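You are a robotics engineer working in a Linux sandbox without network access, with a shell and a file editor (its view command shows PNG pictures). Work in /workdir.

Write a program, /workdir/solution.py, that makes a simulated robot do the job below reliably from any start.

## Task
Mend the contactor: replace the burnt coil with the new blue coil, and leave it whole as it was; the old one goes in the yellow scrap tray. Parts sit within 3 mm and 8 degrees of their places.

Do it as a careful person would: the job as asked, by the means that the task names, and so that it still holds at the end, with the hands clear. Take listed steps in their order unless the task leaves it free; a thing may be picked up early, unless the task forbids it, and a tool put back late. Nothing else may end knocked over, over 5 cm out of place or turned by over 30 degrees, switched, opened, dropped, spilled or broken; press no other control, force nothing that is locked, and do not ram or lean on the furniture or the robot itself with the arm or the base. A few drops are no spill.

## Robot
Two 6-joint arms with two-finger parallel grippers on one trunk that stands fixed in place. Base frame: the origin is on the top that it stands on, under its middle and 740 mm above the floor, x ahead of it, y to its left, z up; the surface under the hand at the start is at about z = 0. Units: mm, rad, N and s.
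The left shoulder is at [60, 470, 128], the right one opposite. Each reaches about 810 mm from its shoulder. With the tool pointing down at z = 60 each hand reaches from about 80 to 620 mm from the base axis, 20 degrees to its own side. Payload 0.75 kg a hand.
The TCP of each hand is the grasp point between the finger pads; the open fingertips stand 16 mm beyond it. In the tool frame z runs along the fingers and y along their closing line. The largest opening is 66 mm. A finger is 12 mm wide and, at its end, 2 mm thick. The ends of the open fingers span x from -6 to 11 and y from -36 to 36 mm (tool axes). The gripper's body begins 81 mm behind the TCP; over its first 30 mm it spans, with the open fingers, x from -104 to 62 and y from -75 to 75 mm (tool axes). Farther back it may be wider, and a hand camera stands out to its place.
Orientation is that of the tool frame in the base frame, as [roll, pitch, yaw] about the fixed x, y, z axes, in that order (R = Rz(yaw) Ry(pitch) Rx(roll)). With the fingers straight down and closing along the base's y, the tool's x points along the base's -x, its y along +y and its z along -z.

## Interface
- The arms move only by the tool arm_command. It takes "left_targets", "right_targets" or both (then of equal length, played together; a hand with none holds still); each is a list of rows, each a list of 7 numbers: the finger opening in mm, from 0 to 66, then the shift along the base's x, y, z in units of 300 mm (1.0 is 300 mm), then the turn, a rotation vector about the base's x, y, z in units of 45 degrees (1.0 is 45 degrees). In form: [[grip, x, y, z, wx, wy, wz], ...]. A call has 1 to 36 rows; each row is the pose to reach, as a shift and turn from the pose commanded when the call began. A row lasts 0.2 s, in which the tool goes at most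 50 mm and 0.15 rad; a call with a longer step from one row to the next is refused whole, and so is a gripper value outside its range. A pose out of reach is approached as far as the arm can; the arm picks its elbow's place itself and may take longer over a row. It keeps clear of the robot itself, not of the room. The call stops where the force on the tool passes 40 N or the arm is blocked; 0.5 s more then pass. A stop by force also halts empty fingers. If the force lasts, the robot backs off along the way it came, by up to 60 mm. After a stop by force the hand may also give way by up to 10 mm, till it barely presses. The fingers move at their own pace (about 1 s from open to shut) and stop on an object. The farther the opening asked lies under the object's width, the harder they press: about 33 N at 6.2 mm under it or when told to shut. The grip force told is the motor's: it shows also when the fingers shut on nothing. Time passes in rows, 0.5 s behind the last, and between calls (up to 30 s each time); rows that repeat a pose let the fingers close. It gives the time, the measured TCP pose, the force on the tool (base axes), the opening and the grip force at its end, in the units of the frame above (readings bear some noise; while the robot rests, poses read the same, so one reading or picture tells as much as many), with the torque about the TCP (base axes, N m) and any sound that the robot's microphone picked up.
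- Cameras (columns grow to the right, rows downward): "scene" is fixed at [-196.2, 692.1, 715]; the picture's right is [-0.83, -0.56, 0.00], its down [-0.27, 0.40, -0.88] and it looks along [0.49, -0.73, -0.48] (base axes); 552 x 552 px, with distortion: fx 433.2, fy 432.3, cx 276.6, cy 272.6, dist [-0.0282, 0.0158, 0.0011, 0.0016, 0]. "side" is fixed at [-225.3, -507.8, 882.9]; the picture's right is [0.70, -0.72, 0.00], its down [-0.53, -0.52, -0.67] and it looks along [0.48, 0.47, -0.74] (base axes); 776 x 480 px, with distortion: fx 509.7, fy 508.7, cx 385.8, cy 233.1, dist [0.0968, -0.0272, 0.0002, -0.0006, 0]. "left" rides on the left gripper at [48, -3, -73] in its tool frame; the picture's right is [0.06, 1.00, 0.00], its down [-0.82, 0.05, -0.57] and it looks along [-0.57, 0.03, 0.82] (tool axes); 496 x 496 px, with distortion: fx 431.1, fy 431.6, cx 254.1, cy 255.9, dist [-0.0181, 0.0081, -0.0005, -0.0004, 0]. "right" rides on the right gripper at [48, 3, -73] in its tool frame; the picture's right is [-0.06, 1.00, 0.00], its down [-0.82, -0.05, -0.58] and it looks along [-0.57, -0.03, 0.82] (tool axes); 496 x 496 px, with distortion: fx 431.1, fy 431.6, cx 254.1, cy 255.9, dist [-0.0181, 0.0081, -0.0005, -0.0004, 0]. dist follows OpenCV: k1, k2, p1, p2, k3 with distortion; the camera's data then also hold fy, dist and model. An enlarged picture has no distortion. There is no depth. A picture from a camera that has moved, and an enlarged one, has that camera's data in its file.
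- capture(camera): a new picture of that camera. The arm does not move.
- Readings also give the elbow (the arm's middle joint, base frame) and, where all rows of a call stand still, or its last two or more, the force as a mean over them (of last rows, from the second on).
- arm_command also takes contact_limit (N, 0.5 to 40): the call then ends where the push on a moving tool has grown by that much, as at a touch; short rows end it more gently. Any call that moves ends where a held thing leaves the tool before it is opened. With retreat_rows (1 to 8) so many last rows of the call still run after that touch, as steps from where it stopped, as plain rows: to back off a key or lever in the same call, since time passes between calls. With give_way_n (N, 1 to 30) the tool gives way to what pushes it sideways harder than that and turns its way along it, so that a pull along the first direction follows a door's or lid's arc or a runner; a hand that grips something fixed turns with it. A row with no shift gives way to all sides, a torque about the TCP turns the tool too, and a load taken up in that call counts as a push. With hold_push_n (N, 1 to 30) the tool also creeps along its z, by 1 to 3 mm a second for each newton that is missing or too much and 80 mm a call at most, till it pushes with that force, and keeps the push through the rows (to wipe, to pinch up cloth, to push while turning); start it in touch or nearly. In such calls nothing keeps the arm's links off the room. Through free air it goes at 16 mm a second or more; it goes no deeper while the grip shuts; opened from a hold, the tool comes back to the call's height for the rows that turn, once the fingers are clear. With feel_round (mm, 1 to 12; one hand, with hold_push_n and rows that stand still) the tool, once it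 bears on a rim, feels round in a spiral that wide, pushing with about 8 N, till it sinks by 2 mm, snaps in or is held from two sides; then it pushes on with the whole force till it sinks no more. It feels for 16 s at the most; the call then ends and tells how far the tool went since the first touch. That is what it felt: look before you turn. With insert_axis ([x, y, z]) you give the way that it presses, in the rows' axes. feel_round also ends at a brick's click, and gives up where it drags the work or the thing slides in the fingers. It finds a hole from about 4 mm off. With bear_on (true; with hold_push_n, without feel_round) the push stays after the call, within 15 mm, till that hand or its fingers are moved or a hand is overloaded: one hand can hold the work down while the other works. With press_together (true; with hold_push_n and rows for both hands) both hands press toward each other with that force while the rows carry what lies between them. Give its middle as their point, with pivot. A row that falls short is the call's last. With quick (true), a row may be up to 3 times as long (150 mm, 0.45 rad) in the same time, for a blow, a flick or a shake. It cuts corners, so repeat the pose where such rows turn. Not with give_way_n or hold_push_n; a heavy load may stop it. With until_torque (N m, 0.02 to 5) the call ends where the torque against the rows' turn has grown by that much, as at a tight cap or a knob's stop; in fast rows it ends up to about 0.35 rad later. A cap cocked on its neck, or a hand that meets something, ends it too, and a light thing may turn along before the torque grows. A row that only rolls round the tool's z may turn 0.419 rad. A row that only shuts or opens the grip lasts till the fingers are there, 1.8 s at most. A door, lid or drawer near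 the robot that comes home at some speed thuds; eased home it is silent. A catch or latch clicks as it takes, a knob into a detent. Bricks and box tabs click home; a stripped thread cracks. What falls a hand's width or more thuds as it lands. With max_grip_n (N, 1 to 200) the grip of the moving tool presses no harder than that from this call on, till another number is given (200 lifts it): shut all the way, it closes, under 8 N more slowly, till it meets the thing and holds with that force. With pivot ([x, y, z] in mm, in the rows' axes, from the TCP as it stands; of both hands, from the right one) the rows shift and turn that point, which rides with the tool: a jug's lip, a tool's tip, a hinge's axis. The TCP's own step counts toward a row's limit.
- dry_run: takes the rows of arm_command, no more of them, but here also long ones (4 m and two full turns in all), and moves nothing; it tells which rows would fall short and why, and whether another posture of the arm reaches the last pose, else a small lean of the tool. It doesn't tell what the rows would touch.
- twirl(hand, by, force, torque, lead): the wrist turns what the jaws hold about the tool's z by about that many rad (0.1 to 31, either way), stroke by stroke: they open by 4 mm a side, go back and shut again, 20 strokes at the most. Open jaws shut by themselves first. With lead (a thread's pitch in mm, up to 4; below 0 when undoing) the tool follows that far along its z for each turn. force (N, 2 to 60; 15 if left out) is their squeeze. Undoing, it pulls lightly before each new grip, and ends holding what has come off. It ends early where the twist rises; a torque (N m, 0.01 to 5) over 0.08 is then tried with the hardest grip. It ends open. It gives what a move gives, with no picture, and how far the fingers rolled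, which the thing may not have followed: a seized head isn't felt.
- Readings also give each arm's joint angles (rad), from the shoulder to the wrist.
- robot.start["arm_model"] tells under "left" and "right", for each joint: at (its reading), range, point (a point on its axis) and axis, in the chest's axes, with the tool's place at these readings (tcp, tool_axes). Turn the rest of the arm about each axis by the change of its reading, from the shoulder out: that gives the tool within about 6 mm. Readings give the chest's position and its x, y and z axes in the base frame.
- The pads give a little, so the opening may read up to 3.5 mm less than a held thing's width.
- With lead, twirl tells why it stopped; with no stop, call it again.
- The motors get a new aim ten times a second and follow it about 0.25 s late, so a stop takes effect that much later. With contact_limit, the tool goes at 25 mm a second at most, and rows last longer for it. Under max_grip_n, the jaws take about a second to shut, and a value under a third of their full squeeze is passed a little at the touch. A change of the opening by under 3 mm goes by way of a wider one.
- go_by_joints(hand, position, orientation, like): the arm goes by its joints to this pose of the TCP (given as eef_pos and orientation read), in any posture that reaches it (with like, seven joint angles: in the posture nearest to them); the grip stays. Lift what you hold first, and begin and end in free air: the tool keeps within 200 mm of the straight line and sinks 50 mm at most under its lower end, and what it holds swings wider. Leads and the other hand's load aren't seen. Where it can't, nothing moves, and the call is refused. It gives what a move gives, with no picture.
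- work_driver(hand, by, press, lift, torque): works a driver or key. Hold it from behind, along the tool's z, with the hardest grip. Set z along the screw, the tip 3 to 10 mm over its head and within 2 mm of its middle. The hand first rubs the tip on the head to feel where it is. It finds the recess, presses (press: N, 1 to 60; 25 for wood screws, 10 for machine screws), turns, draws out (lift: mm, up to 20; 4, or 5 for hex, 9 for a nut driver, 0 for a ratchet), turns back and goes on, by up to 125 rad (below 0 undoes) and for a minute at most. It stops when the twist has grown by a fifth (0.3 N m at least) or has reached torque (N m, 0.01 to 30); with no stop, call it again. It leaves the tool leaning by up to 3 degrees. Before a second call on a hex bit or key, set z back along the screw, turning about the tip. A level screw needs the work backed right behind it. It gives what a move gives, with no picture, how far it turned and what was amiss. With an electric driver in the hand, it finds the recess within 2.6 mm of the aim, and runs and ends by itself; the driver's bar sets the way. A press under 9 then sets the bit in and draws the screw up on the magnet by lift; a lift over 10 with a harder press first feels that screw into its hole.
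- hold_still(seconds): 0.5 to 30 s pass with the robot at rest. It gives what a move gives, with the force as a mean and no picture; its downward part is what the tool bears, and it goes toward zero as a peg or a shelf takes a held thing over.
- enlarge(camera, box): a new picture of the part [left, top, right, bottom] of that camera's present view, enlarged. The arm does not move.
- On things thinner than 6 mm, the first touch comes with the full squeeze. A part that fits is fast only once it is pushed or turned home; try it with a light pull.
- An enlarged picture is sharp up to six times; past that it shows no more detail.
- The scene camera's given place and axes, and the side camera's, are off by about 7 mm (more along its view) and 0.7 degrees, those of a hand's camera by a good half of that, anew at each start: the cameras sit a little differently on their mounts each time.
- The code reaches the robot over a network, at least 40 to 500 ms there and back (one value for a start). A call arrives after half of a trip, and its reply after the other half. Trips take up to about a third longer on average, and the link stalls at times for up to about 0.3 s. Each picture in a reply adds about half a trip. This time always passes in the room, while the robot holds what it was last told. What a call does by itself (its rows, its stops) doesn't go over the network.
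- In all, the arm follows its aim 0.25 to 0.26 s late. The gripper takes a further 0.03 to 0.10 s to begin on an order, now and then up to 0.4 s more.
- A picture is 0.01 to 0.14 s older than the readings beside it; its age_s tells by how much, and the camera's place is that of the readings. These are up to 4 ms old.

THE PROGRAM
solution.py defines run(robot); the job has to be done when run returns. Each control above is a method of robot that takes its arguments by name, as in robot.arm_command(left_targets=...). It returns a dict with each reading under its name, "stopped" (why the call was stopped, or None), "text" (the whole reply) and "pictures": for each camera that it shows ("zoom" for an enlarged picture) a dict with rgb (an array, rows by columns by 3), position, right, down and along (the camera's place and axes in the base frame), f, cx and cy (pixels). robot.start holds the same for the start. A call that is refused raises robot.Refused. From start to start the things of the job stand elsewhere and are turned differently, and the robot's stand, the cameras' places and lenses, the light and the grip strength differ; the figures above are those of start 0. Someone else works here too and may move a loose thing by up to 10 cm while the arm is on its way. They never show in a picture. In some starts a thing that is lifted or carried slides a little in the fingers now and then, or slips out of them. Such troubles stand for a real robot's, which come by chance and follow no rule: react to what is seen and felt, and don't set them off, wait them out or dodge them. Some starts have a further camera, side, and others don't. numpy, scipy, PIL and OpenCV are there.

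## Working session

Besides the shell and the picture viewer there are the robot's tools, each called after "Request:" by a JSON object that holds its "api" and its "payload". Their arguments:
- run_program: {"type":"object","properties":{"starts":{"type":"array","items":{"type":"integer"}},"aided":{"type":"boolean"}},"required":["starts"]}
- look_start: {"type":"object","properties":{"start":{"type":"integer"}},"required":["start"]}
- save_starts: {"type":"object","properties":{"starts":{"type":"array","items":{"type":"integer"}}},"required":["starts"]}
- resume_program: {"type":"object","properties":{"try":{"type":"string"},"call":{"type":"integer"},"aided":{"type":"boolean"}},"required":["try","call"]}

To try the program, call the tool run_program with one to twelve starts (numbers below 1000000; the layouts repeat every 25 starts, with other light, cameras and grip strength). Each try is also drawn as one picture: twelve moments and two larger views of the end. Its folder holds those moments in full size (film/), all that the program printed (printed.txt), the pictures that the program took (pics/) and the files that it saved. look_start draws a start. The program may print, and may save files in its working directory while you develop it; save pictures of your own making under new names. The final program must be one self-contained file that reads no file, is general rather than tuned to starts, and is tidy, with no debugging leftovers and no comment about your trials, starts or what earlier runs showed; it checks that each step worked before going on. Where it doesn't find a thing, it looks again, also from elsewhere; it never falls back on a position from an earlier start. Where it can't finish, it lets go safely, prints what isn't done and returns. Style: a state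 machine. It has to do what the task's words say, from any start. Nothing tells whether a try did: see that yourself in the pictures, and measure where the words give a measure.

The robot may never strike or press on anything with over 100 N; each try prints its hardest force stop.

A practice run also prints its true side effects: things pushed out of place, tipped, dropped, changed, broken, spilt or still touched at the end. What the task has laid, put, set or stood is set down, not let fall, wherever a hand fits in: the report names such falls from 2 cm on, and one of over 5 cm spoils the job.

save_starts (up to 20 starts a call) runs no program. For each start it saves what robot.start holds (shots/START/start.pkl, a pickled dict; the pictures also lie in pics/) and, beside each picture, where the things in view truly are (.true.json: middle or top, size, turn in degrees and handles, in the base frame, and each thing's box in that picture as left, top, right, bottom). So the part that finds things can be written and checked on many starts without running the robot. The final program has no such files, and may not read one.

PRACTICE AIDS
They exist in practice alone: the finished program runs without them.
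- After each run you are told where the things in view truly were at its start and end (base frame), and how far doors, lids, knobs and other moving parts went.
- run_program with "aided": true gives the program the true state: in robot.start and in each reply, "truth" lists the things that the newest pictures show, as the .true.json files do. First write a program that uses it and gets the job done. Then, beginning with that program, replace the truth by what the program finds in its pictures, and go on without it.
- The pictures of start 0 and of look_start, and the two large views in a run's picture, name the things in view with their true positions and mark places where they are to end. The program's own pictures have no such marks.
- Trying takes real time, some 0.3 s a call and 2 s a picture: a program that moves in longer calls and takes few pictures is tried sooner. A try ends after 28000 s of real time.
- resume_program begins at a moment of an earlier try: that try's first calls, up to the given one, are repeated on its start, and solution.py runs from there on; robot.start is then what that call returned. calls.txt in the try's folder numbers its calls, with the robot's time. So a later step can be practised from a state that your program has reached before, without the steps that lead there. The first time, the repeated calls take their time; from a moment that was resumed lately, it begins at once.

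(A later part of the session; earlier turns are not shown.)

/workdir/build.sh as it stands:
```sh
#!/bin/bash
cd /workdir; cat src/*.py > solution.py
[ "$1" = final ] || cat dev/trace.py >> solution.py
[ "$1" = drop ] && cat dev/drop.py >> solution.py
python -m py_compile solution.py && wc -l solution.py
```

```bash
cd /workdir && sed -n 300,356p src/f_job.py
```

```text
    def handy(self, arm, approach):
        """Whether the part, taken this way, can go straight in. Only a coil may go in either way round."""
        along = abs(approach[0, 0]) if self.part in (self.new, self.burnt) else approach[0, 0]
        return arm is self.right and min(along, -approach[2, 2]) > math.cos(9 * DEG) and norm(approach[:2, 3]) < 8

    def gape(self, part, approach):
        """The opening that leaves the fingers most room round a part, and that room."""
        solids = self.scene(part) + [self.bench, (part.shape, part.pose)]
        rooms = {}
        for opening in (OPEN, part.width(approach) + 22, part.width(approach) + 12):
            if opening <= OPEN and part not in self.stack and max(rooms.values(), default=0) < 3.5:
                rooms[opening] = clearance(part.pose @ approach, opening, solids)
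        return max(rooms.items(), key=lambda item: item[1] + item[0] / 50, default=(OPEN, np.inf))

    def choose_grasp(self, part):
        """The hand and the approach that take a part with most ease."""
        if part in self.stack:
            return self.right, part.approach()
        best, least = None, 220
        for cost, approach in part.approaches(-part.pose[2, :3], (0, -12, 12, -24, 24)):
            if cost > least:
                break
            tool, room = part.pose @ approach, self.gape(part, approach)[1]
            cost += 8 * max(3 - room, 0) + 30 * sum(miss(tool, pose) < 10 for pose in self.hindered)
            for arm in (self.right, self.left):
                spare = self.room.margin_to_work(arm, tool, False)
                total = (cost + 25 * (not self.handy(arm, approach)) + 1.2 * abs(arm.wrist_roll(tool))
                         + 8 * max(-spare, 0) + 0.15 * max(25 - spare, 0))
                if total < least and spare > -14 and room > -2.5:
                    best, least = (arm, approach), total
        if best is None:
            raise Setback(f'no hand can reach the {part.name}')
        return best

    def choose_meeting(self, giver):
        """How the other hand is to take the giver's load from its top, and where the load is to be for that."""
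        part, held = giver.load, inv(giver.hold)
        solids = [(gripper_shape(part.width(held)), held)]
        approach = min(part.approaches(-UP), key=lambda way: way[0] - 5 * way[1][:3, 0] @ held[:3, 0]
                       + 8 * max(8 - clearance(way[1], OPEN, solids), 0))[1]
        across = np.array([0, -np.sign(giver.shoulder[1]), 0])
        rot = Rotation.align_vectors([across, -across - UP, UP],
                                     [held[:3, 2], approach[:3, 2], held[:3, 0] + approach[:3, 0]], [20, 1, 0.2])[0]
        steepness = -rot.apply(approach[:3, 2])[2]
        return approach, frame(rot.as_matrix(), MEETING + (140 * steepness - 40) * across) @ inv(part.to_middle)

    def places(self, part, rim):
        """Poses on bare bench with a rim round the part and the fingers, as (cost, pose), the cheapest first."""
        taken = self.blocked + [(self.room.housing, HOUSING[:2] / 2)]
        taken += [(thing.pose, np.maximum(thing.size[:2] / 2, (0, 42))) for thing in self.loose(part)]
        points, found = MAP[::4, ::4], []
        distance = np.linalg.norm(points - self.room.housing[:2, 3], axis=2)
        reached = np.linalg.norm(points - self.right.shoulder[:2], axis=2) < LONGEST_REACH - 15
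        for swing in (0, -45, 45, 90):
            yaw = yaw_of(self.room.housing) + swing * DEG
            room = self.room.open_places(np.array([part.size[0] / 2, 39]) + rim, yaw, taken)[::4, ::4]
```

```bash
cd /workdir && cat src/d_arm.py src/e_room.py
```

```text
# ---------------------------------------------------------------- the arms

OPEN = 66.0
DOWN = frame(np.diag([1.0, -1.0, -1.0]))
JOINTS = [0, 1, 3, 4, 5, 6]
UPPER_ARM, FOREARM, HAND = 306.0, 300.0, 200.0
PLAY = np.array([0.0015, 0.008, 0.005, 0.002, 0.002, 0.002])    # half the dead band of each joint
PLAIN_POSTURE = [0, 0, 0, 1.5, 0, 1.5, 0]
JOINT_ERROR = np.array([1.0, 1.0, 1.2, 1.8, 2.5, 4.0]) * DEG


class Setback(Exception):
    """Something did not go as planned; the step is to be taken up again."""


def heading_of(tool):
    """The way that a downward hand's camera looks."""
    return math.atan2(-tool[1, 0], -tool[0, 0])


def downward(x, y, z, heading):
    return level(x, y, z, heading + math.pi) @ DOWN


def points_down(tool):
    return tool[2, 2] < -0.6


class Arm:
    """One arm with its camera. It learns from its pictures how far its readings are off.

    The filter's state: six joint offsets, a pose error that drifts as the arm moves, and the
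    x, y and yaw of the contactor.
    """

    def __init__(self, robot, side):
        self.robot, self.side, self.reply = robot, side, robot.start
        self.model = robot.start['arm_model'][side]
        self.chest = np.array(robot.start['chest position'], float)
        self.shoulder = self.chest + self.model['point'][1]
        self.drift = spread(1.0, 0.25 * DEG)
        self.state = np.zeros(15)
        self.cov = np.diag(np.r_[JOINT_ERROR ** 2, np.diag(self.drift), np.zeros(3)])
        self.slack = np.zeros(6)
        self.grip = OPEN
        self.sounds = ''
        self.load = None        # the part in the fingers
        self.hold = None        # its pose in the tool frame
        self.mount, self.mount_known = None, False
        self.view_of(robot.start['pictures'][side])

    # ---- readings

    def reading(self, name):
        return self.reply[f'{self.side}_{name}']

    @property
    def read_pose(self):
        return frame(Rotation.from_euler('xyz', self.reading('orientation')).as_matrix(), self.reading('eef_pos'))

    def jacobian(self):
        moved, columns = np.eye(4), []
        for joint in JOINTS:
            point, axis = apply(moved, self.model['point'][joint]), moved[:3, :3] @ self.model['axis'][joint]
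            columns.append(np.r_[np.cross(axis, self.reading('eef_pos') - self.chest - point), axis])
            swing = turn(axis * (self.reading('joint angles')[joint] - self.model['at'][joint]))
            moved = frame(swing, point - swing @ point) @ moved
        return np.array(columns).T

    def effect(self):
        """How the filter's state shifts and turns the tool."""
        return np.hstack([self.jacobian(), np.eye(6), np.zeros((6, 3))])

    @property
    def pose(self):
        return nudge(self.read_pose, self.effect() @ self.state)

    # ---- seeing

    def look(self):
        return self.view_of(self.robot.capture(camera=self.side)['pictures'][self.side])

    def view_of(self, picture):
        view, opening = View(picture), self.reading('opening')
        if not self.mount_known and self.load is None:
            tool = self.read_pose
            arm = lever(tool[:3, 3] - view.eye)
            fingers = locate(view, finger_shape(opening), tool, arm @ spread(4, 0.25 * DEG) @ arm.T)
            self.mount_known = fingers.support > 0.85
            self.mount = inv(fingers.pose if fingers.good else tool) @ view.pose
        view.pose = self.pose @ self.mount
        view.hide_fingers(self.pose, opening)
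        return view

    def sight(self, view, shape, pose, doubt, others=(), landmark=False, learn=True):
        """Fits a thing that is at `pose` up to the covariance `doubt`; gives the fit or None."""
        seen = -lever(pose[:3, 3] - self.pose[:3, 3]) @ self.effect()
        seen[[0, 1, 5], [12, 13, 14]] = landmark
        expected = seen @ self.cov @ seen.T + doubt
        fit = locate(view, shape, pose, expected, others)
        surprise = gap(pose, fit.pose)
        if not fit.good or surprise @ np.linalg.solve(expected, surprise) > 50:
            return None
        if learn:
            gain = self.cov @ seen.T @ np.linalg.inv(expected)
            self.state += gain @ surprise
            self.cov -= gain @ (expected - fit.cov) @ gain.T
            fit.pose = self.pose @ self.mount @ inv(view.pose) @ fit.pose
            view.pose = self.pose @ self.mount
        return fit

    def set_landmark(self, pose, shift, angle):
        self.state[12:] = *pose[:2, 3], yaw_of(pose)
        self.cov[12:], self.cov[:, 12:] = 0, 0
        self.cov[12:, 12:] = np.diag([shift, shift, angle * DEG]) ** 2

    @property
    def landmark(self):
        return level(*self.state[12:14], 0, self.state[14])

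    # ---- posture

    def wrist_roll(self, tool):
        away = tool[:2, 3] - self.shoulder[:2]
        return wrap(math.atan2(away[1], away[0]) - heading_of(tool))

    def posture(self, tool):
        """How far the wrist is from the shoulder at this pose of the tool, and where the elbow is."""
        wrist = apply(tool, (0, 0, -HAND)) - self.shoulder
        reach, out = norm(wrist), norm(wrist[:2])
        rise = math.atan2(wrist[2], out) + math.acos(
            np.clip((UPPER_ARM ** 2 + reach ** 2 - FOREARM ** 2) / (2 * UPPER_ARM * reach), -1, 1))
        return reach, self.shoulder + UPPER_ARM * np.r_[wrist[:2] / out * math.cos(rise), math.sin(rise)]

    def line(self, start, end, pace):
        """Poses from start to end, turning the way that the wrist can."""
        swing = wrap(heading_of(end) - heading_of(start))
        swing += 2 * math.pi * round((self.wrist_roll(start) - self.wrist_roll(end) - swing) / (2 * math.pi))
        swing *= points_down(start) and points_down(end)
        rest = gap(start, nudge(end, [0, 0, 0, 0, 0, -swing]))
        count = math.ceil(max(norm(rest[:3]) / pace, (abs(swing) + norm(rest[3:])) / 0.125, 1))
        return [nudge(nudge(start, rest * share), [0, 0, 0, 0, 0, swing * share])
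                for share in np.arange(1, count + 1) / count]

    # ---- moving

    def command(self, steps, **options):
        """Runs rows, each a step from the commanded pose; gives why they were stopped, or None."""
        rows = [[float(value) for value in (self.grip, *step[:3] / 300, *step[3:] / (45 * DEG))] for step in steps]
        return self.take_in(self.robot.arm_command(**{f'{self.side}_targets': rows}, **options))

    def take_in(self, reply):
        """Notes the reply to a move; gives why that was stopped, or None."""
        before, self.reply = self.read_pose, reply
        self.sounds += ''.join(line for line in self.reply['text'].splitlines() if line.startswith('heard'))
        moved = gap(before, self.read_pose)
        kept = np.ones(15)
        kept[6:12] = 0.98 * math.exp(-norm(moved[:3]) / 300 - norm(moved[3:]) / 2)
        self.state *= kept
        self.cov *= np.outer(kept, kept)
        self.cov[6:12, 6:12] += (1 - kept[6] ** 2) * self.drift
        if self.load and self.reading('opening') < self.load.width(inv(self.hold)) / 2:
            lost, self.load = self.load, None
            lost.pose, lost.flat = self.pose @ self.hold, False
            raise Setback(f'the {lost.name} slipped out of the fingers')
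        return self.reply['stopped']

    def follow(self, poses, **options):
        """Takes the tool through the poses, first taking up the slack of the joints that are to turn."""
        while poses:
            batch, poses = poses[:20], poses[20:]
            jacobian, error = self.jacobian(), self.effect() @ self.state
            steps = [gap(self.read_pose, nudge(pose, -error)) for pose in batch]
            first, last = np.linalg.solve(jacobian, np.array([steps[:3][-1], steps[-1] - ([0] + steps)[-2]]).T).T
            take_up = (PLAY * np.sign(first) - self.slack) * np.clip(abs(first) / 0.002 - 0.5, 0, 1)
            self.slack = np.clip(self.slack + take_up + last * min(len(steps) - 1, 3), -PLAY, PLAY)
            stopped = self.command(paced([step + jacobian @ take_up for step in steps]), **options)
            if stopped:
                return stopped
        return None

    def go(self, poses):
        stopped = self.follow(poses)
        if stopped:
            raise Setback(f'the {self.side} arm was stopped: {stopped}')

    def move(self, target, pace):
        self.go(self.line(self.pose, target, pace))

    def swing(self, target):
        """Goes by the joints to a pose that asks for quite another posture."""
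        stopped = self.take_in(self.robot.go_by_joints(
            hand=self.side, position=target[:3, 3].tolist(), like=PLAIN_POSTURE,
            orientation=Rotation.from_matrix(target[:3, :3]).as_euler('xyz').tolist()))
        if stopped:
            raise Setback(f'the {self.side} arm was stopped: {stopped}')

    def reach(self, target):
        """Goes through free air to any pose; to one that points sideways with the camera on top at first."""
        if not points_down(target):
            along = target[:3, 2]
            top = unit(UP - along * along[2])
            self.swing(frame(np.c_[top, np.cross(along, top), along], target[:3, 3]))
        self.move(target, 25)

    def settle(self, target, tolerance):
        """Closes in on a pose that is nearly reached; tells whether the way there was free."""
        for _ in range(2):
            before = miss(self.pose, target)
            if before < tolerance:
                break
            self.move(target, 12)
            if miss(self.pose, target) > max(0.75 * before, 5):
                return False
        return True

    def press(self, force, seconds, over=None, **options):
        """Lets the tool sink for so long, bearing on what it meets with this force; it may slide over to a pose."""
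        rows, options = round(seconds / 0.2), dict(options, hold_push_n=force, insert_axis=[0, 0, -1])
        if over is None:
            self.command([np.zeros(6)] * rows, **options)
        else:
            self.follow([raised(over, self.pose[2, 3] - over[2, 3] - 1)] * rows, **options)

    def set_fingers(self, opening):
        self.grip = opening
        self.command([np.zeros(6)] * 2)

    def let_go(self, opening=OPEN):
        """Opens the fingers and draws them off."""
        if self.load:
            self.load.pose, self.load = self.pose @ self.hold, None
        self.set_fingers(opening)
        self.move(backed(self.pose, 32), 8)
        if opening != OPEN:
            self.set_fingers(OPEN)


def paced(steps):
    """The steps, with more put between wherever one row would be too long."""
    rows, last = [], np.zeros(6)
    for step in steps:
        change = gap(nudge(np.eye(4), last), nudge(np.eye(4), step))
        count = math.ceil(max(norm(change[:3]) / 48, norm(change[3:]) / 0.145, 1))
        rows += [last + (step - last) * (index + 1) / count for index in range(count)]
        last = step
    return rows


# ---------------------------------------------------------------- room to move

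HOUSING = np.array([150.0, 100.0, 86.0])
BODY = np.array([56.0, 38.0])       # half sizes of the contactor without its base plate
CRUISE = 46.0               # at this height fingers and load pass over what lies on the bench
LONGEST_REACH = 588.0
WALL_GAP = 485.0            # how far to the contactor's right the side wall lets the elbow go
MAST_RADIUS = 45.0
MEETING = np.array([240.0, 0.0, 230.0])     # where one hand passes a part to the other
LEAFLET_WIDTH, LEAFLET_HEIGHT, LEAFLET_LEAN = 420.0, 265.0, 0.5
# The corners of the gripper's body and camera, and the fingertips, in the tool frame.
BULK = np.array([(x, side * y, z) for side in (-1, 1) for x, y, z in (
    (-104, 25, -81), (-30, 75, -81), (30, 75, -81), (66, 18, -62), (40, 18, -55), (5, 38, 10))])


def clearance(tool, opening, solids):
    """How near the gripper comes to any of the solids, given as (shape, pose)."""
    points = apply(tool, gripper_shape(opening).points)
    return min(shape.distance(pose, points) for shape, pose in solids)


class Room:
    """What is known of the free bench, the leaflet and the contactor, and the routes that follow."""

    def __init__(self):
        self.housing = None
        self.top = 102.0
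        self.leaflet = None     # a pose on its foot line, x pointing behind it
        self.ends = (-LEAFLET_WIDTH, LEAFLET_WIDTH)
        self.bare = np.zeros(MAP.shape[:2], bool)

    def is_bare(self, points):
        cells = np.round((points[..., :2] - MAP[0, 0]) / CELL).astype(int)
        inside = np.clip(cells, 0, np.array(self.bare.shape) - 1)
        return self.bare[inside[..., 0], inside[..., 1]] & (inside == cells).all(-1)

    def chart(self, view):
        """Enters the bare bench that a view shows."""
        bench, seen = view.from_above(view.kinds()['bench'], 0)
        bench = cv2.medianBlur(np.uint8(bench > 0.5), 3) > 0
        slant = np.linalg.norm(MAP - view.eye[:2], axis=2) / view.eye[2]
        self.bare |= bench & seen & (slant < 1.5)
        if self.leaflet is not None:
            self.ends = [self.leaflet_end(side) for side in (-1, 1)]

    def leaflet_end(self, side):
        """Where, along the leaflet's foot line, bare bench begins behind it."""
        for along in side * np.arange(0, LEAFLET_WIDTH, 5.0):
            if self.is_bare(apply(self.leaflet, [(30, along, 0), (30, along + side * 10, 0)])).all():
                break
        return along

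    def open_places(self, half, yaw, taken):
        """For each map cell, the room round a rectangle laid there; `taken` lists (pose, half sizes)."""
        free = cv2.morphologyEx(np.uint8(self.bare), cv2.MORPH_CLOSE, np.ones((3, 3)))
        for pose, extent in taken:
            free[outside(MAP, pose, extent) < 0] = 0
        fits = cv2.erode(free, np.uint8(stencil(half, yaw) <= 0), borderValue=0)
        return cv2.distanceTransform(fits, cv2.DIST_L2, 3) * CELL

    def find_leaflet(self, view):
        """Looks for a long straight line where the bench ends at something wide and pale."""
        bench, seen = view.from_above(view.kinds()['bench'], 0)
        bench, other = (bench > 0.5) & seen, (bench <= 0.5) & seen
        rows = int(60 / CELL)
        foot = bench[:-rows - 1] & np.lib.stride_tricks.sliding_window_view(other[1:], rows, 0)[:-1].all(2)
        points = MAP[:-rows - 1][foot]
        points = points[points[:, 0] > self.housing[0, 3] + HOUSING[1] / 2]
        best = points[:0]
        for yaw in np.arange(-35, 36) * DEG:
            depth = points @ (math.cos(yaw), math.sin(yaw))
            near = abs(depth - depth[:, None]) < 1.5 * CELL
            if len(points) and near.sum(1).max() > len(best):
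                best, facing = points[near[near.sum(1).argmax()]], yaw
        if len(best) * CELL > 90:
            self.leaflet = level(*best.mean(0), 0, facing)
        return self.leaflet is not None

    def leaflet_gaps(self, points):
        """How far each point is from the leaflet."""
        if self.leaflet is None:
            return np.full(points.shape[:-1], np.inf)
        behind, along, up = np.moveaxis(apply(inv(self.leaflet), points), -1, 0)
        return np.max([LEAFLET_LEAN * up - behind, self.ends[0] - along, along - self.ends[1], up - LEAFLET_HEIGHT], 0)

    def hide_leaflet(self, view):
        pixels = np.dstack(np.meshgrid(*map(np.arange, view.size)))
        view.free[(view.rays(pixels)[..., 2] >= 0) | (self.leaflet_gaps(view.on_plane(pixels, 0)) < 3)] = 0

    def margins(self, arm, tool):
        """For each limit on a pose of the tool: the room to spare, and the way that gives more."""
        bulk = apply(tool, BULK)
        reach, elbow = arm.posture(tool)
        outward = np.r_[unit(tool[:2, 3] - arm.shoulder[:2]), 0]
        wall = arm.shoulder[1] - 35 if self.housing is None else self.housing[1, 3] - WALL_GAP
        return [(LONGEST_REACH - reach, -outward),
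                (elbow[1] - wall if arm.side == 'right' else arm.shoulder[1] + 60 - elbow[1], outward),
                (norm(tool[:2, 3] - arm.shoulder[:2]) - 170, outward),
                (self.leaflet_gaps(bulk).min() - 15, np.array([-1, 0, 0])),
                (np.linalg.norm(bulk[:, :2], axis=1).min() - MAST_RADIUS, np.r_[unit(tool[:2, 3]), 0])]

    def margin(self, arm, tool, beside_housing=True):
        spare = [room for room, _ in self.margins(arm, tool)] + [150 * (2.9 - abs(arm.wrist_roll(tool)))]
        if beside_housing and self.housing is not None:
            bulk = apply(tool, BULK)
            spare.append(np.maximum(outside(bulk, self.housing, BODY), bulk[:, 2] - self.top).min() - 6)
        return min(spare)

    def margin_to_work(self, arm, tool, beside_housing=True):
        """The room to spare at a pose and just over it."""
        return min(self.margin(arm, tool, beside_housing), self.margin(arm, raised(tool, 35), False))

    def eased(self, arm, tool):
        """The pose, shifted sideways as far as its limits ask."""
        for _ in range(30):
            spare, way = min(self.margins(arm, tool), key=lambda limit: limit[0])
            if spare >= 0:
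                break
            tool = nudge(tool, np.r_[way * min(1 - spare, 10), 0, 0, 0])
        return tool

    def aloft(self, arm, tool):
        """The pose, raised until the hand and its load pass over everything near."""
        points = apply(tool, np.vstack([BULK, [(5, side * 40, FINGERTIP) for side in (-1, 0, 1)]]))
        if arm.load:
            points = np.vstack([points, apply(tool @ arm.hold, box_corners(arm.load.size))])
        floor = self.top + 15
        if self.housing is not None:
            floor = np.maximum(CRUISE, floor - 1.2 * np.maximum(outside(points, self.housing, BODY) - 25, 0))
        return raised(tool, max((floor - points[:, 2]).max(), 0))

    def station(self, arm):
        """A pose in free air, from which the hand can swing up to meet the other."""
        side = np.sign(arm.shoulder[1])
        return self.eased(arm, downward(MEETING[0], side * 260, MEETING[2] + 10, -side))

    def travel(self, arm, target):
        """Takes the tool to the target, or as little over it as is safe to move at."""
        if not points_down(arm.pose):
            arm.move(backed(arm.pose, 70), 20)
            arm.swing(self.station(arm))
        end = self.aloft(arm, self.eased(arm, self.aloft(arm, target)))
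        for _ in range(3):
            start = self.aloft(arm, arm.pose)
            if start[2, 3] > arm.pose[2, 3] + 4:
                arm.go([self.eased(arm, pose) for pose in arm.line(arm.pose, start, 12)])
            route = [self.aloft(arm, self.eased(arm, self.aloft(arm, pose)))
                     for pose in arm.line(arm.pose, end, 22 if arm.load else 32)]
            arm.go(route + [end])
            if miss(arm.pose, end) < 25:
                break
        arm.settle(end, 6)

    def viewpoint(self, arm, point, height, slant):
        """A pose with the camera `height` over a point and that point `slant` ahead of the vertical, or None."""
        best, least = None, np.inf
        for heading in heading_of(arm.pose) + np.arange(-6, 6) * 30 * DEG:
            back = (height * math.tan(slant) - arm.mount[0, 3]) * np.array([math.cos(heading), math.sin(heading)])
            ideal = self.aloft(arm, downward(*point[:2] - back, point[2] + height + arm.mount[2, 3], heading))
            tool = self.eased(arm, ideal)
            shift = norm(tool[:3, 3] - ideal[:3, 3])
            cost = shift + 12 * abs(arm.wrist_roll(tool) - arm.wrist_roll(arm.pose))
            if shift < 0.4 * height and self.margin(arm, tool) > -1 and cost < least:
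                best, least = tool, cost
        return best
```

```bash
cd /workdir && cat src/a_geom.py src/c_vision.py
```

```text
import contextlib
import functools
import itertools
import math
from enum import Enum, auto

import cv2
import numpy as np
from scipy.spatial.transform import Rotation

DEG = math.pi / 180
UP = np.array([0.0, 0.0, 1.0])


# ---------------------------------------------------------------- geometry (mm, rad)

def frame(rot=np.eye(3), pos=(0, 0, 0)):
    pose = np.eye(4)
    pose[:3, :3], pose[:3, 3] = rot, pos
    return pose


def turn(vector):
    return Rotation.from_rotvec(vector).as_matrix()


def level(x=0.0, y=0.0, z=0.0, yaw=0.0):
    return frame(turn([0, 0, yaw]), (x, y, z))


def inv(pose):
    return frame(pose[:3, :3].T, -pose[:3, :3].T @ pose[:3, 3])


def apply(pose, points):
    return np.asarray(points, float) @ pose[:3, :3].T + pose[:3, 3]


def nudge(pose, step):
    """The pose shifted by step[:3] and turned about its own origin by step[3:]."""
    step = np.asarray(step, float)
    return frame(turn(step[3:]) @ pose[:3, :3], pose[:3, 3] + step[:3])


def gap(start, end):
    """The step that nudges start into end."""
    rot = Rotation.from_matrix(end[:3, :3] @ start[:3, :3].T)
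    return np.r_[end[:3, 3] - start[:3, 3], rot.as_rotvec()]


def miss(pose, target):
    """How far apart two poses are, as felt some 40 mm from their origin."""
    step = gap(pose, target)
    return max(norm(step[:3]), 40 * norm(step[3:]))


def raised(pose, height):
    return nudge(pose, [0, 0, height, 0, 0, 0])


def backed(tool, length):
    return tool @ frame(pos=(0, 0, -length))


def yaw_of(pose):
    return math.atan2(pose[1, 0], pose[0, 0])


def on_level(pose, height):
    return level(*pose[:2, 3], height, yaw_of(pose))


def tilt_of(pose):
    return math.acos(np.clip(pose[2, 2], -1, 1))


def wrap(angle, period=2 * math.pi):
    return (angle + period / 2) % period - period / 2


def norm(vector):
    return float(np.linalg.norm(vector))


def unit(vectors):
    return vectors / (np.linalg.norm(vectors, axis=-1, keepdims=True) + 1e-12)


def box_corners(size):
    return np.array(list(itertools.product((-0.5, 0.5), (-0.5, 0.5), (0, 1)))) * size


def lever(arm):
    """Maps a step about some point to the step of a point that lies `arm` from it."""
    matrix = np.eye(6)
    matrix[:3, 3:] = np.cross(np.eye(3), arm).T
    return matrix


def spread(shift, angle, axes=np.eye(3)):
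    """Covariance of a pose from its deviations along and about the given axes."""
    both = np.kron(np.eye(2), axes)
    return both @ np.diag(np.r_[np.ones(3) * shift, np.ones(3) * angle] ** 2) @ both.T

# ---------------------------------------------------------------- fitting shapes to pictures

CELL = 2.5
MAP = np.dstack(np.meshgrid(np.arange(0, 560, CELL), np.arange(-520, 340, CELL), indexing='ij'))


class View:
    """An undistorted picture, its camera's pose and the things known to be in the way."""

    def __init__(self, picture):
        self.focal = np.array([picture['f'], picture.get('fy', picture['f'])])
        self.centre = np.array([picture['cx'], picture['cy']])
        rgb = picture['rgb']
        self.size = np.array(rgb.shape[1::-1])
        if 'dist' in picture:
            lens = np.array([[self.focal[0], 0, self.centre[0]], [0, self.focal[1], self.centre[1]], [0, 0, 1]])
            maps = cv2.initUndistortRectifyMap(lens, np.array(picture['dist'], float), None, lens,
                                               rgb.shape[1::-1], cv2.CV_32FC1)
            rgb = cv2.remap(rgb, *maps, cv2.INTER_CUBIC, borderMode=cv2.BORDER_REPLICATE)
        self.rgb = rgb
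        left, _, right = np.linalg.svd(np.array([picture['right'], picture['down'], picture['along']]).T)
        self.pose = frame(left @ right, picture['position'])
        log = np.log(cv2.GaussianBlur(rgb.astype(np.float32), (0, 0), 0.7) + 12)
        self.colour = np.dstack([log.mean(2), log[..., 0] - log[..., 1], log[..., 2] - log[..., 1]])
        self.free = np.zeros(rgb.shape[:2], np.uint8)
        self.free[3:-3, 3:-3] = 1
        self._slopes = self._kinds = None

    @property
    def eye(self):
        return self.pose[:3, 3]

    def depth(self, points):
        return (np.asarray(points, float) - self.eye) @ self.pose[:3, 2]

    def project(self, points):
        local = apply(inv(self.pose), points)
        return local[..., :2] / np.maximum(local[..., 2:], 1e-3) * self.focal + self.centre

    def rays(self, pixels):
        flat = (np.asarray(pixels, float) - self.centre) / self.focal
        return np.concatenate([flat, np.ones_like(flat[..., :1])], -1) @ self.pose[:3, :3].T

    def on_plane(self, pixels, height):
        rays = self.rays(pixels)
        return self.eye + rays * (height - self.eye[2]) / rays[..., 2:]

    def sample(self, image, pixels, outside=0):
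        pixels = np.atleast_2d(pixels).astype(np.float32)
        grid = pixels if pixels.ndim == 3 else pixels[:, None]
        values = cv2.remap(image, grid[..., 0], grid[..., 1], cv2.INTER_LINEAR, borderValue=outside)
        return values if pixels.ndim == 3 else values[:, 0]

    def shows(self, pixels):
        return self.sample(self.free, pixels) > 0

    def swung(self, pose, start, end):
        """The pose, swung about the camera so that what showed at one pixel shows at another."""
        old, new = unit(self.rays([start, end]))
        return frame(turn(np.cross(old, new)), self.eye) @ frame(pos=-self.eye) @ pose

    def hide_fingers(self, tool, opening):
        for outline in finger_outlines(opening):
            outer, tip, heel, inner = self.project(apply(tool, outline))
            far = [tip + 900 * unit(outer - tip), heel + 900 * unit(inner - heel)]
            corners = np.int32([far[0], tip, heel, far[1]])
            cv2.fillPoly(self.free, [corners], 0)
            cv2.polylines(self.free, [corners], True, 0, 7)

    def covered(self, pose, size):
        """The mask of the pixels that a box covers."""
        corners = self.project(apply(pose, box_corners(size)))
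        outline = cv2.convexHull(np.int32(np.clip(corners, -3000, 3000)))
        return cv2.fillPoly(np.zeros_like(self.free), [outline], 1)

    def hide_box(self, pose, size):
        self.free[cv2.dilate(self.covered(pose, size), np.ones((5, 5))) > 0] = 0

    def overlap(self, kind, pose, size):
        """How well a box covers just the pixels of this kind, from 0 to 1."""
        expected, found = (self.free * mask > 0 for mask in (self.covered(pose, size), self.kinds()[kind]))
        return (expected & found).sum() / max((expected | found).sum(), 1)

    def share(self, kind, pose, size):
        """The share of this kind among the pixels that a box covers."""
        expected = self.free * self.covered(pose, size) > 0
        return (expected & self.kinds()[kind]).sum() / max(expected.sum(), 1)

    def from_above(self, image, height):
        """An image of this view laid on the bench map at some height, and where it is in sight."""
        points = np.dstack([MAP, np.full(MAP.shape[:2], float(height))])
        pixels = self.project(points)
        return self.sample(image.astype(np.float32), pixels), self.shows(pixels) & (self.depth(points) > 20)

    def kinds(self):
        """Masks of the kinds of surface, told apart by their colour against that of the bench."""
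        if self._kinds is None:
            colour = cv2.GaussianBlur(self.colour, (0, 0), 1.0)
            laid, seen = self.from_above(colour, 0)
            greens = laid[seen & (abs(laid[..., 1] + 0.2) < 0.15) & (abs(laid[..., 2] + 0.14) < 0.16)]
            bench = np.median(greens, 0) if len(greens) > 200 else MATERIALS['bench']
            light, red, blue = np.moveaxis(colour - bench, 2, 0)
            green = (abs(red + 0.03) < 0.09) & (abs(blue) < 0.13) & (light > -1)
            neutral = ~green & (abs(red - 0.17) < 0.17) & (abs(blue - 0.08) < 0.22)
            self._kinds = {'bench': green, 'pale': neutral & (light > -0.6),
                           'dark': ~green & (light < -0.45) & (blue < 0.35),
                           'red': (red > 0.45) & (blue > -0.3), 'blue': (blue > 0.35) & (red < 0),
                           'yellow': (blue < -0.45) & (red > 0.1)}
        return self._kinds

    def slopes(self):
        """Colour gradients at half size, and where they count."""
        if self._slopes is None:
            half = cv2.GaussianBlur(self.colour, (0, 0), 1.2)[::2, ::2]
            self._slopes = [cv2.Sobel(half, cv2.CV_32F, *order, scale=0.3) for order in ((1, 0), (0, 1))]
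        return self._slopes, self.free[::2, ::2]


def thinned(pixels, cell):
    """Indices that leave one of the pixels in each cell of a grid."""
    return np.sort(np.unique(np.round(pixels / cell) @ (1, 4096), return_index=True)[1])


class Edges:
    """The edge points of a shape that face a camera, with the contrast expected across each."""

    def __init__(self, view, shape, pose, others=(), most=900):
        points = apply(pose, shape.points)
        pixels = view.project(points)
        keep = (view.depth(points) > 12) & (abs(pixels - view.size / 2) < view.size / 2 + 60).all(1)
        index = np.flatnonzero(keep & shape.marked(pose))
        scene = [item for item in ((shape, pose), *others) if len(item[0].boxes)]
        rays = points[index] - view.eye
        reach = self._meet(scene, view.eye, rays)[0]
        index = index[(1 - reach) * np.linalg.norm(rays, axis=1) < 0.5]
        index = index[thinned(pixels[index], 3)]
        index = index[np.unique(np.linspace(0, len(index) - 1, min(most, len(index))).astype(int))]
        self.index, self.points, self.tangents = index, shape.points[index], shape.tangents[index]
        pixels, normals = self.place(view, pose)
        (_, ahead), (_, behind) = (self._meet(scene, view.eye, view.rays(pixels + side * normals))
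                                   for side in (1.5, -1.5))
        step = np.nan_to_num(ahead - behind) if len(shape.boxes) else np.tile([1.0, 0, 0], (len(index), 1))
        self.sign = np.sign(step[:, 0]) * (abs(step[:, 0]) > 0.6)
        hue = np.linalg.norm(step[:, 1:], axis=1)
        self.hue = unit(step[:, 1:]) * (hue > 0.12)[:, None]
        self.vivid = hue > 0.45
        self.weight = np.where((self.sign != 0) | (hue > 0.12), 1.0, 0.5)

    @staticmethod
    def _meet(scene, eye, rays):
        reach, colours = np.full(len(rays), np.inf), np.tile(MATERIALS['bench'], (len(rays), 1))
        for shape, pose in scene:
            near, colour = shape.cast(pose, eye, rays)
            colours = np.where((near < reach)[:, None], colour, colours)
            reach = np.minimum(near, reach)
        return reach, colours

    def place(self, view, pose):
        pixels = view.project(apply(pose, self.points))
        along = unit(view.project(apply(pose, self.points + 0.1 * self.tangents)) - pixels)
        return pixels, np.c_[-along[:, 1], along[:, 0]]

    def response(self, step):
        """How strongly colour steps (points x ... x 3) agree with each point's expected contrast."""
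        def each(values):
            return values.reshape((-1,) + (1,) * (step.ndim - 2)).astype(np.float32)
        sign = each(self.sign)
        light = np.where(sign == 0, abs(step[..., 0]), np.maximum(sign * step[..., 0], 0))
        hue = np.maximum(each(self.hue[:, 0]) * step[..., 1] + each(self.hue[:, 1]) * step[..., 2], 0)
        return np.where(each(self.vivid) > 0, np.minimum(light, 2 * hue) + hue, light + 2 * hue)


class Fit:
    """A fitted pose, its covariance, and the share of the edges in view that the picture bears out."""

    def __init__(self, pose, cov, support, count):
        self.pose, self.cov, self.support, self.count = pose, cov, support, count
        self.good = support > 0.6 and count >= 40
        self.merit = count * (support - 0.6)


def slide(view, edges, poses, reach, margin=8):
    """Slides each of some nearly equal poses over the picture; gives (score, pose) at the best places."""
    (slope_x, slope_y), free = view.slopes()
    pixels, normals = edges.place(view, poses[0])
    middle, reach = np.round(pixels / 2).astype(int), int(reach / 2)
    span = np.arange(-reach - margin, reach + margin + 1)
    rows = np.clip(middle[:, 1, None] + span, 0, free.shape[0] - 1)[:, :, None]
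    cols = np.clip(middle[:, 0, None] + span, 0, free.shape[1] - 1)[:, None, :]
    across, down = slope_x[rows, cols], slope_y[rows, cols]
    nx, ny = normals.T.astype(np.float32)[:, :, None, None, None]
    strength = edges.response(nx * across + ny * down) - 0.7 * abs(ny * across - nx * down)[..., 0]
    strength = np.maximum(strength, 0)
    maps = np.where(free[rows, cols] > 0, strength / (strength + 0.15), 0.25).astype(np.float32)
    maps = np.array([cv2.dilate(one, np.ones((2, 2))) for one in maps]) * edges.weight[:, None, None]
    windows = np.lib.stride_tricks.sliding_window_view(maps.astype(np.float32), (2 * reach + 1,) * 2, (1, 2))
    found = []
    for pose in poses:
        points = apply(pose, edges.points)
        start = np.clip(np.round(view.project(points) / 2 + 0.5).astype(int) - middle + margin, 0, 2 * margin)
        total = windows[np.arange(len(start)), start[:, 1], start[:, 0]].sum(0) / edges.weight.sum()
        row, col = np.unravel_index(total.argmax(), total.shape)
        centre = view.project(points.mean(0))
        found.append((float(total[row, col]), view.swung(pose, centre, centre + 2 * (np.array([col, row]) - reach))))
    return found


def refine(view, shape, pose, prior, cov, others=(), radii=(6, 4, 3, 2, 2)):
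    """Pulls the shape's edges onto the nearest matching edges of the picture."""
    stiffness, support, count = np.linalg.inv(cov), 0.0, 0
    information = stiffness
    for stage, radius in enumerate(radii):
        if stage in (0, 2):
            edges = Edges(view, shape, pose, others)
        if len(edges.points) < 10:
            break
        pixels, normals = edges.place(view, pose)
        offsets, strength = edge_offsets(view, edges, pixels, normals, radius)
        seen = view.shows(pixels) * edges.weight
        points = apply(pose, edges.points)
        local = apply(inv(view.pose), points)
        pull = normals * view.focal / local[:, 2:]
        pull = np.c_[pull, -(pull * local[:, :2]).sum(1) / local[:, 2]] @ view.pose[:3, :3].T
        jacobian = np.c_[pull, np.cross(points - pose[:3, 3], pull)]
        step, noise = np.zeros(6), 0.3 * radius
        for _ in range(4):
            misses = offsets - jacobian @ step
            weights = seen * strength / (1 + (misses / noise) ** 2) / (3 * noise) ** 2
            information = jacobian.T @ (weights[:, None] * jacobian) + stiffness
            step = np.linalg.solve(information, jacobian.T @ (weights * offsets) + stiffness @ gap(pose, prior))
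        pose = nudge(pose, step)
        borne = (abs(offsets - jacobian @ step) < 1.2) * np.minimum(2 * strength, 1)
        support, count = float(seen @ borne / max(seen.sum(), 1)), int((seen > 0).sum())
    return Fit(pose, np.linalg.inv(information), support, count)


def edge_offsets(view, edges, pixels, normals, radius):
    """For each edge point: how far along its normal the likeliest edge lies, and how clear it is."""
    span = np.arange(-radius - 1.5, radius + 1.6, 0.5)
    along = np.c_[normals[:, 1], -normals[:, 0]]
    grid = pixels[:, None] + span[:, None] * normals[:, None]
    profile = sum(view.sample(view.colour, grid + side * along[:, None]) for side in (-1.2, 0, 1.2)) / 3
    strength = edges.response(profile[:, 4:] - profile[:, :-4]) * view.shows(grid)[:, 2:-2]
    before, here, after = strength[:, :-2], strength[:, 1:-1], strength[:, 2:]
    peak = (here > before) & (here >= after) & (here > 0.02)
    offsets = span[3:-3] + 0.25 * (before - after) / np.minimum(before - 2 * here + after, -1e-6) * peak
    clear = peak * here / (here + 0.12)
    rows, best = np.arange(len(pixels)), (clear * np.exp(-(offsets / radius) ** 2)).argmax(1)
    return offsets[rows, best], clear[rows, best]


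def locate(view, shape, prior, cov, others=(), tries=60):
    """The best fit of a shape round a pose that is known up to the covariance `cov`."""
    nearest = refine(view, shape, prior, prior, cov, others)
    if nearest.support > 0.86 and nearest.count > 100:
        return nearest
    edges = Edges(view, shape, prior, others, most=320)
    if len(edges.points) < 10:
        return nearest
    centre = edges.place(view, prior)[0].mean(0)
    poses, shifts = [prior], [0.0]
    for step in np.random.default_rng(0).multivariate_normal(np.zeros(6), cov, tries):
        pose = nudge(prior, step)
        moved = edges.place(view, pose)[0].mean(0)
        poses.append(view.swung(pose, moved, centre))
        shifts.append(norm(moved - centre))
    found = slide(view, edges, poses, np.clip(1.3 * max(shifts), 6, 90))
    found.sort(key=lambda item: -item[0])
    fits = [refine(view, shape, pose, prior, cov, others) for _, pose in found[:4]]
    return max(fits + [nearest], key=lambda fit: fit.support * fit.count)


def outside(points, pose, half):
    """How far points lie outside a level rectangle with these half sizes."""
    return (abs((points[..., :2] - pose[:2, 3]) @ on_level(pose, 0)[:2, :2]) - half).max(-1)


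def stencil(half, yaw, rim=0.0):
    """How far each cell of a small map lies outside a turned rectangle in its middle."""
    count = math.ceil((norm(half) + rim) / CELL)
    span = np.arange(-count, count + 1) * CELL
    return outside(np.dstack(np.meshgrid(span, span, indexing='ij')), level(yaw=yaw), half)


def patches(view, kind, size, height, most=3):
    """Poses at which the view shows a level rectangle of this kind of surface, the likeliest first."""
    laid, seen = view.from_above(view.kinds()[kind], height + size[2])
    laid, seen = laid * seen, seen.astype(np.float32)
    cells, count = np.argwhere(laid > 0.5), int(norm(size[:2]) / 2 / CELL) + 4
    if len(cells) < 20:
        return []
    window = tuple(slice(max(low - count, 0), high + count) for low, high in zip(cells.min(0), cells.max(0)))
    places, yaws, scores = MAP[window], np.arange(0, 180, 10) * DEG, []
    for yaw in yaws:
        beyond, shares = stencil(size[:2] / 2, yaw, 10), []
        for zone in (beyond <= 0, (beyond > 1) & (beyond < 9)):
            found, in_sight = (cv2.filter2D(image[window], -1, np.float32(zone / zone.sum()),
                                            borderType=cv2.BORDER_CONSTANT) for image in (laid, seen))
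            shares.append(found / np.maximum(in_sight, 0.6))
        scores.append(shares[0] - shares[1] - 0.4 * (1 - in_sight))
    best, score, found = np.argmax(scores, 0), np.max(scores, 0), []
    while len(found) < most and score.max() > 0.25:
        cell = np.unravel_index(score.argmax(), score.shape)
        found.append(level(*places[cell], height, yaws[best[cell]]))
        score[np.linalg.norm(places - places[cell], axis=2) < 0.7 * size[0]] = 0
    return found


def spots(view, kind, size, floors, near, most=12):
    """Points round which the view shows much of this kind; `floors` lists (height, mask of the map)."""
    scores, found = [], []
    for height, mask in floors:
        laid, seen = view.from_above(view.kinds()[kind], height + size[2] / 2)
        share = cv2.GaussianBlur(laid * seen, (0, 0), size[1] / 2.5 / CELL) * mask
        scores.append((share > 0.2) * (share + 1 - np.linalg.norm(MAP - near[:2], axis=2) / 200))
    scores = np.array(scores)
    while len(found) < most and scores.max() > 0:
        floor, *cell = np.unravel_index(scores.argmax(), scores.shape)
        found.append(np.r_[MAP[tuple(cell)], floors[floor][0]])
        scores[floor, np.linalg.norm(MAP - found[-1][:2], axis=2) < 30] = 0
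    return found


def hide_known(view, solids):
    """Hides the edges that known things account for, so that nothing else is fitted to them."""
    known = np.zeros_like(view.free)
    for shape, pose in solids:
        edges = Edges(view, shape, pose, solids)
        if len(edges.points):
            pixels, normals = edges.place(view, pose)
            offsets, strength = edge_offsets(view, edges, pixels, normals, 3)
            for pixel in (pixels + offsets[:, None] * normals)[strength > 0.3]:
                cv2.circle(known, np.int32(pixel), 4, 1, -1)
    view.free[known > 0] = 0


def edge_maps(view, kind):
    """At half size, for each of twelve directions: how well each pixel does as an edge of this kind."""
    (slope_x, slope_y), free = view.slopes()
    near, maps = cv2.dilate(np.uint8(view.kinds()[kind]), np.ones((11, 11)))[::2, ::2], []
    for angle in np.arange(12) * 15 * DEG:
        across, along = (abs(math.cos(way) * slope_x + math.sin(way) * slope_y) @ np.float32([1, 2, 2])
                         for way in (angle + math.pi / 2, angle))
        strength = np.maximum(across - 1.5 * along, 0) * free
        maps.append(np.where(free, cv2.dilate(strength / (strength + 0.12), np.ones((3, 3))) * near - 0.4, -0.1))
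    return np.float32(maps)


def attitudes(size):
    """Turns that a fallen part may have: on its foot, its top, its side or its end, or leaning."""
    square = [(0, 0, 180), (180, 0, 180), (90, 0, 360), (0, 90, 360)][:3 + (size[0] < 3 * size[2])]
    angles = [(roll, pitch, yaw) for roll, pitch, span in square for yaw in range(0, span, 6)]
    angles += [(*lean, yaw) for lean in ((28, 0), (56, 0), (115, 0), (152, 0), (0, 24), (0, 50), (0, 156))
               for yaw in range(0, 360, 9)]
    return Rotation.from_euler('xyz', angles, degrees=True).as_matrix()


def tumbles(view, kind, shape, size, points, most=16, reach=20):
    """Rough poses of a shape that may lie any way round over one of the points, the likeliest first."""
    maps = np.pad(edge_maps(view, kind), [(0, 0), (2 * reach,) * 2, (2 * reach,) * 2], constant_values=-0.1)
    windows = np.lib.stride_tricks.sliding_window_view(maps, (2 * reach + 1,) * 2, (1, 2))
    found, chosen = [], []
    for point, rot in itertools.product(points, attitudes(size)):
        centre = view.project(point + UP * size[2] / 2)
        pose = frame(rot, view.on_plane(centre, point[2] + abs(rot[2]) @ size / 2) - rot[:, 2] * size[2] / 2)
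        marks = np.flatnonzero(shape.marked(pose))
        marks = marks[::max(len(marks) // 150, 1)]
        placed = apply(pose, shape.points[marks])
        pixels, ahead = view.project([placed, placed + shape.tangents[marks] @ rot.T])
        facing = np.flatnonzero(shape.cast(pose, view.eye, placed - view.eye)[0] > 0.998)
        facing = facing[thinned(pixels[facing], 7)]
        ways = np.round(np.arctan2(*(ahead - pixels)[facing].T[::-1]) / (15 * DEG)).astype(int) % 12
        cells = np.clip(np.round(pixels[facing] / 2).astype(int) + reach, 0, np.array(windows.shape[2:0:-1]) - 1)
        total = windows[ways, cells[:, 1], cells[:, 0]].sum(0)
        shift = 2 * (np.array(np.unravel_index(total.argmax(), total.shape)[::-1]) - reach)
        found.append((total.max(), pose, centre, centre + shift))
    for _, *slid in sorted(found, key=lambda item: -item[0])[:20 * most]:
        pose = view.swung(*slid)
        if len(chosen) < most and all(miss(pose, other) > 12 for other in chosen):
            chosen.append(pose)
    return chosen
```

```bash
cd /workdir && ./build.sh drop && cat tools/rep.py && cat tools/rec.py && cat dev/trace.py
```

```text
1930 solution.py
import sys,glob,re
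for d in sorted(glob.glob(f'/workdir/runs/{sys.argv[1]}*'),key=lambda x:(x.split('/')[-1][:3],int(x.split('start')[1]))):
    try: L=open(d+'/trace.txt').read().split('\n')
    except Exception: print(d,'no trace'); continue
    fits=[(m[1],float(m[2]),int(m[3]),float(m[4])) for l in L if (m:=re.search(r'v\d+ (\w+) ([\d.]+)/(\d+).* m(\d+)',l))]
    low={}
    for n,s,c,m in fits:
        if c>=40 and s<0.66: low[n]=low.get(n,0)+1
    print(d.split('/')[-1],L[-1].strip(),'feel',sum('feel=' in l for l in L),'left',sum(' l #' in l for l in L),'low',low)
    st=''
    for l in L:
        if '==' in l: st=l.split('== ')[1]
        if '!!' in l or ('heard' in l and not re.search('heard: (pop|snap)$',l.strip())) or ('stopped' in l and 'feel=' not in l): print('    ',st,'|',re.sub(r'\s+',' ',l)[:230])
import sys,glob,re
# the story of each recovery
for d in sorted(sum((glob.glob(f'/workdir/runs/{a}*') for a in sys.argv[1:]),[])):
    L=open(d+'/trace.txt').read().split('\n'); print('##',d.split('/')[-1],L[-1].strip()); on=None
    for l in L:
        if 'slipped' in l: on=re.search(r'the (.*) slipped',l)[1].split()[-1] if 'coil' not in l else ('blue' if 'new' in l else 'burnt'); shown=0
        if 'DROP' in l or '!!' in l and 'slipped' not in l or 'Traceback' in l: print(l[:150])
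        elif on:
            if 'TRUE' in l and on in l and shown<2: print(l[:150]); shown+=1
            if any(k in l for k in ('SPOT','GRIP','OFFER','RELEASE','stopped')): print(l[:170])
            if '== CHECK' in l: on=None


# ==== development tracing (not part of the final program)
import pickle as _pk, time as _tm, traceback as _tb, sys as _sys
np.set_printoptions(precision=1, suppress=True, linewidth=200)
_L = dict(views=[], fits=[], lines=[]); _J = [None]; _T = [0, None]
def _say(*a): _L['lines'].append(f'{_T[0]:6.1f} ' + ' '.join(str(x) for x in a))
_QUIET = [0]
def _f(p, part=0): return f'({p[0,3]:.1f} {p[1,3]:.1f} {p[2,3]:.1f} y{yaw_of(p)/DEG:.1f} t{(tilt_of(p) if part else math.pi-tilt_of(p))/DEG:.1f})'
def _name(shape):
    j = _J[0]
    for k, v in (vars(j).items() if j else ()):
        if v is shape or getattr(v, 'shape', None) is shape: return k
    return 'whole' if len(shape.boxes) else 'fingers'
_vi = View.__init__
def _vinit(self, pic):
    _vi(self, pic); self.n = len(_L['views'])
    _L['views'].append(dict(jpg=cv2.imencode('.jpg', self.rgb, [1, 97])[1], focal=self.focal, centre=self.centre, truth=_T[1], t=_T[0]))
View.__init__ = _vinit
_loc = locate
def locate(view, shape, prior, cov, others=(), **k):
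    f = _loc(view, shape, prior, cov, others, **k)
    if f.count:
        g = gap(prior, f.pose)
        _L['fits'].append(dict(n=view.n, name=_name(shape), cam=view.pose.copy(), pose=f.pose, prior=prior, cov=cov, sup=f.support, count=f.count,
                               free=np.packbits(view.free), others=[(_name(s), p) for s, p in others]))
        (_QUIET[0] and f.support < 0.62) or _say(f'   v{view.n} {_name(shape)} {f.support:.2f}/{f.count}', _f(f.pose, 1), f'd {norm(g[:3]):.1f} {norm(g[3:])/DEG:.1f} m{g@np.linalg.solve(cov,g):.0f}')
    return f
_cmd = Arm.command
def _command(self, steps, **o):
    try: return _cmd(self, steps, **o)
    finally:
        _T[0] = self.reply['t']
        _say(f' {self.side[0]} #{_N[0]} {'cmd'} n{len(steps)} g{self.grip:.0f}', _f(self.pose), f"o{self.reading('opening'):.1f} F", np.array(self.reading('ft_force')),
             ' '.join(f'{k[:4]}={v}' for k, v in o.items() if k != 'insert_axis'), (self.reply['stopped'] or '')[:150],
             ' | '.join(l for l in self.reply['text'].split('\n') if not l.startswith(('left', 'right', 'chest', 't:', 'stopped', 'truth')))[:260])
Arm.command = _command
_sw = Arm.swing
def _swing(self, target):
    try: return _sw(self, target)
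    finally:
        _T[0] = self.reply['t']
        _say(f' {self.side[0]} #{_N[0]} swing', _f(self.pose), np.array(self.reading('joint angles')), (self.reply['stopped'] or '')[:150])
Arm.swing = _swing
_sp = Job.spot
def _spot(self, arm, view, thing):
    t0 = _tm.process_time(); snap = None
    if not thing.flat:
        a = {k: v for k, v in vars(arm).items() if k not in ('robot', 'load')}; a['reply'] = {k: v for k, v in a['reply'].items() if k != 'pictures'}
        snap = dict(n=view.n, cam=view.pose.copy(), free=np.packbits(view.free), arm=_pk.loads(_pk.dumps(a)), room=dict(vars(self.room), bare=None), thing=thing.name,
                    things={t.name: (t.pose, t.flat) for t in self.things}, stack=[t.name for t in self.stack], truth=dict(_TR))
        _L.setdefault('snaps', []).append(snap)
    _QUIET[0] = 1
    try: found = _sp(self, arm, view, thing)
    finally: _QUIET[0] = 0
    if snap: snap['found'] = thing.pose if found else None
    _say('  SPOT', f'v{view.n}', thing.name, _f(thing.pose @ thing.to_middle, 1) if found else 'no', f'{_tm.process_time() - t0:.0f}s')
    return found
Job.spot = _spot
_cg = Job.choose_grasp
def _choose(self, part):
    arm, a = _cg(self, part)
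    if part not in self.stack:
        tool = part.pose @ a
        _say('  GRIP', arm.side, 'across', a[:3, 1], 'along', a[:3, 2], 'at', a[:3, 3], f'gape {np.array(self.gape(part, a))} spare {self.room.margin_to_work(arm, tool, False):.0f}')
    return arm, a
Job.choose_grasp = _choose
def _wrap(name):
    fn = getattr(Job, name)
    def w(self, *a):
        _J[0] = self; _say('==', name.upper(), self.steps[0][0].name if self.steps else '')
        try: return fn(self, *a)
        except Exception as e: _say('!!', repr(e)); raise
    setattr(Job, name, w)
for _s in State:
    if hasattr(Job, _s.name.lower()): _wrap(_s.name.lower())
_N = [0]
class _Robot:
    def __init__(s, r): s.r = r; s.start = r.start; s.Refused = r.Refused
    def __getattr__(s, k):
        def call(**a):
            _N[0] += 1; r = getattr(s.r, k)(**a)
            if 'truth' in r:
                if k == 'capture':
                    for t in r['truth']:
                        if 'centre' in t and any(w in t['name'] for w in ('coil', 'arc', 'armat', 'tray')):
                            key = t['name']; val = (t['centre'], t['yaw'], t.get('tilt'))
                            if _TR.get(key) != val: _TR[key] = val; _say('      TRUE', key, *val)
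                _T[1] = r['truth']
            return r
        return call
_TR = {}
_run = run
def run(robot):
    t0 = _tm.process_time()
    try: _run(_Robot(robot))
    except Exception: print(_tb.format_exc()[-900:]); _say(_tb.format_exc())
    j = _J[0]
    if j: _L['room'] = dict(vars(j.room)); _say('offsets', j.right.state[:6] / DEG, j.left.state[:6] / DEG)
    _say('cpu', round(_tm.process_time() - t0), 'pictures', len(_L['views']))
    open('trace.txt', 'w').write('\n'.join(_L['lines'])); _pk.dump(_L, open('log.pkl', 'wb'))
```

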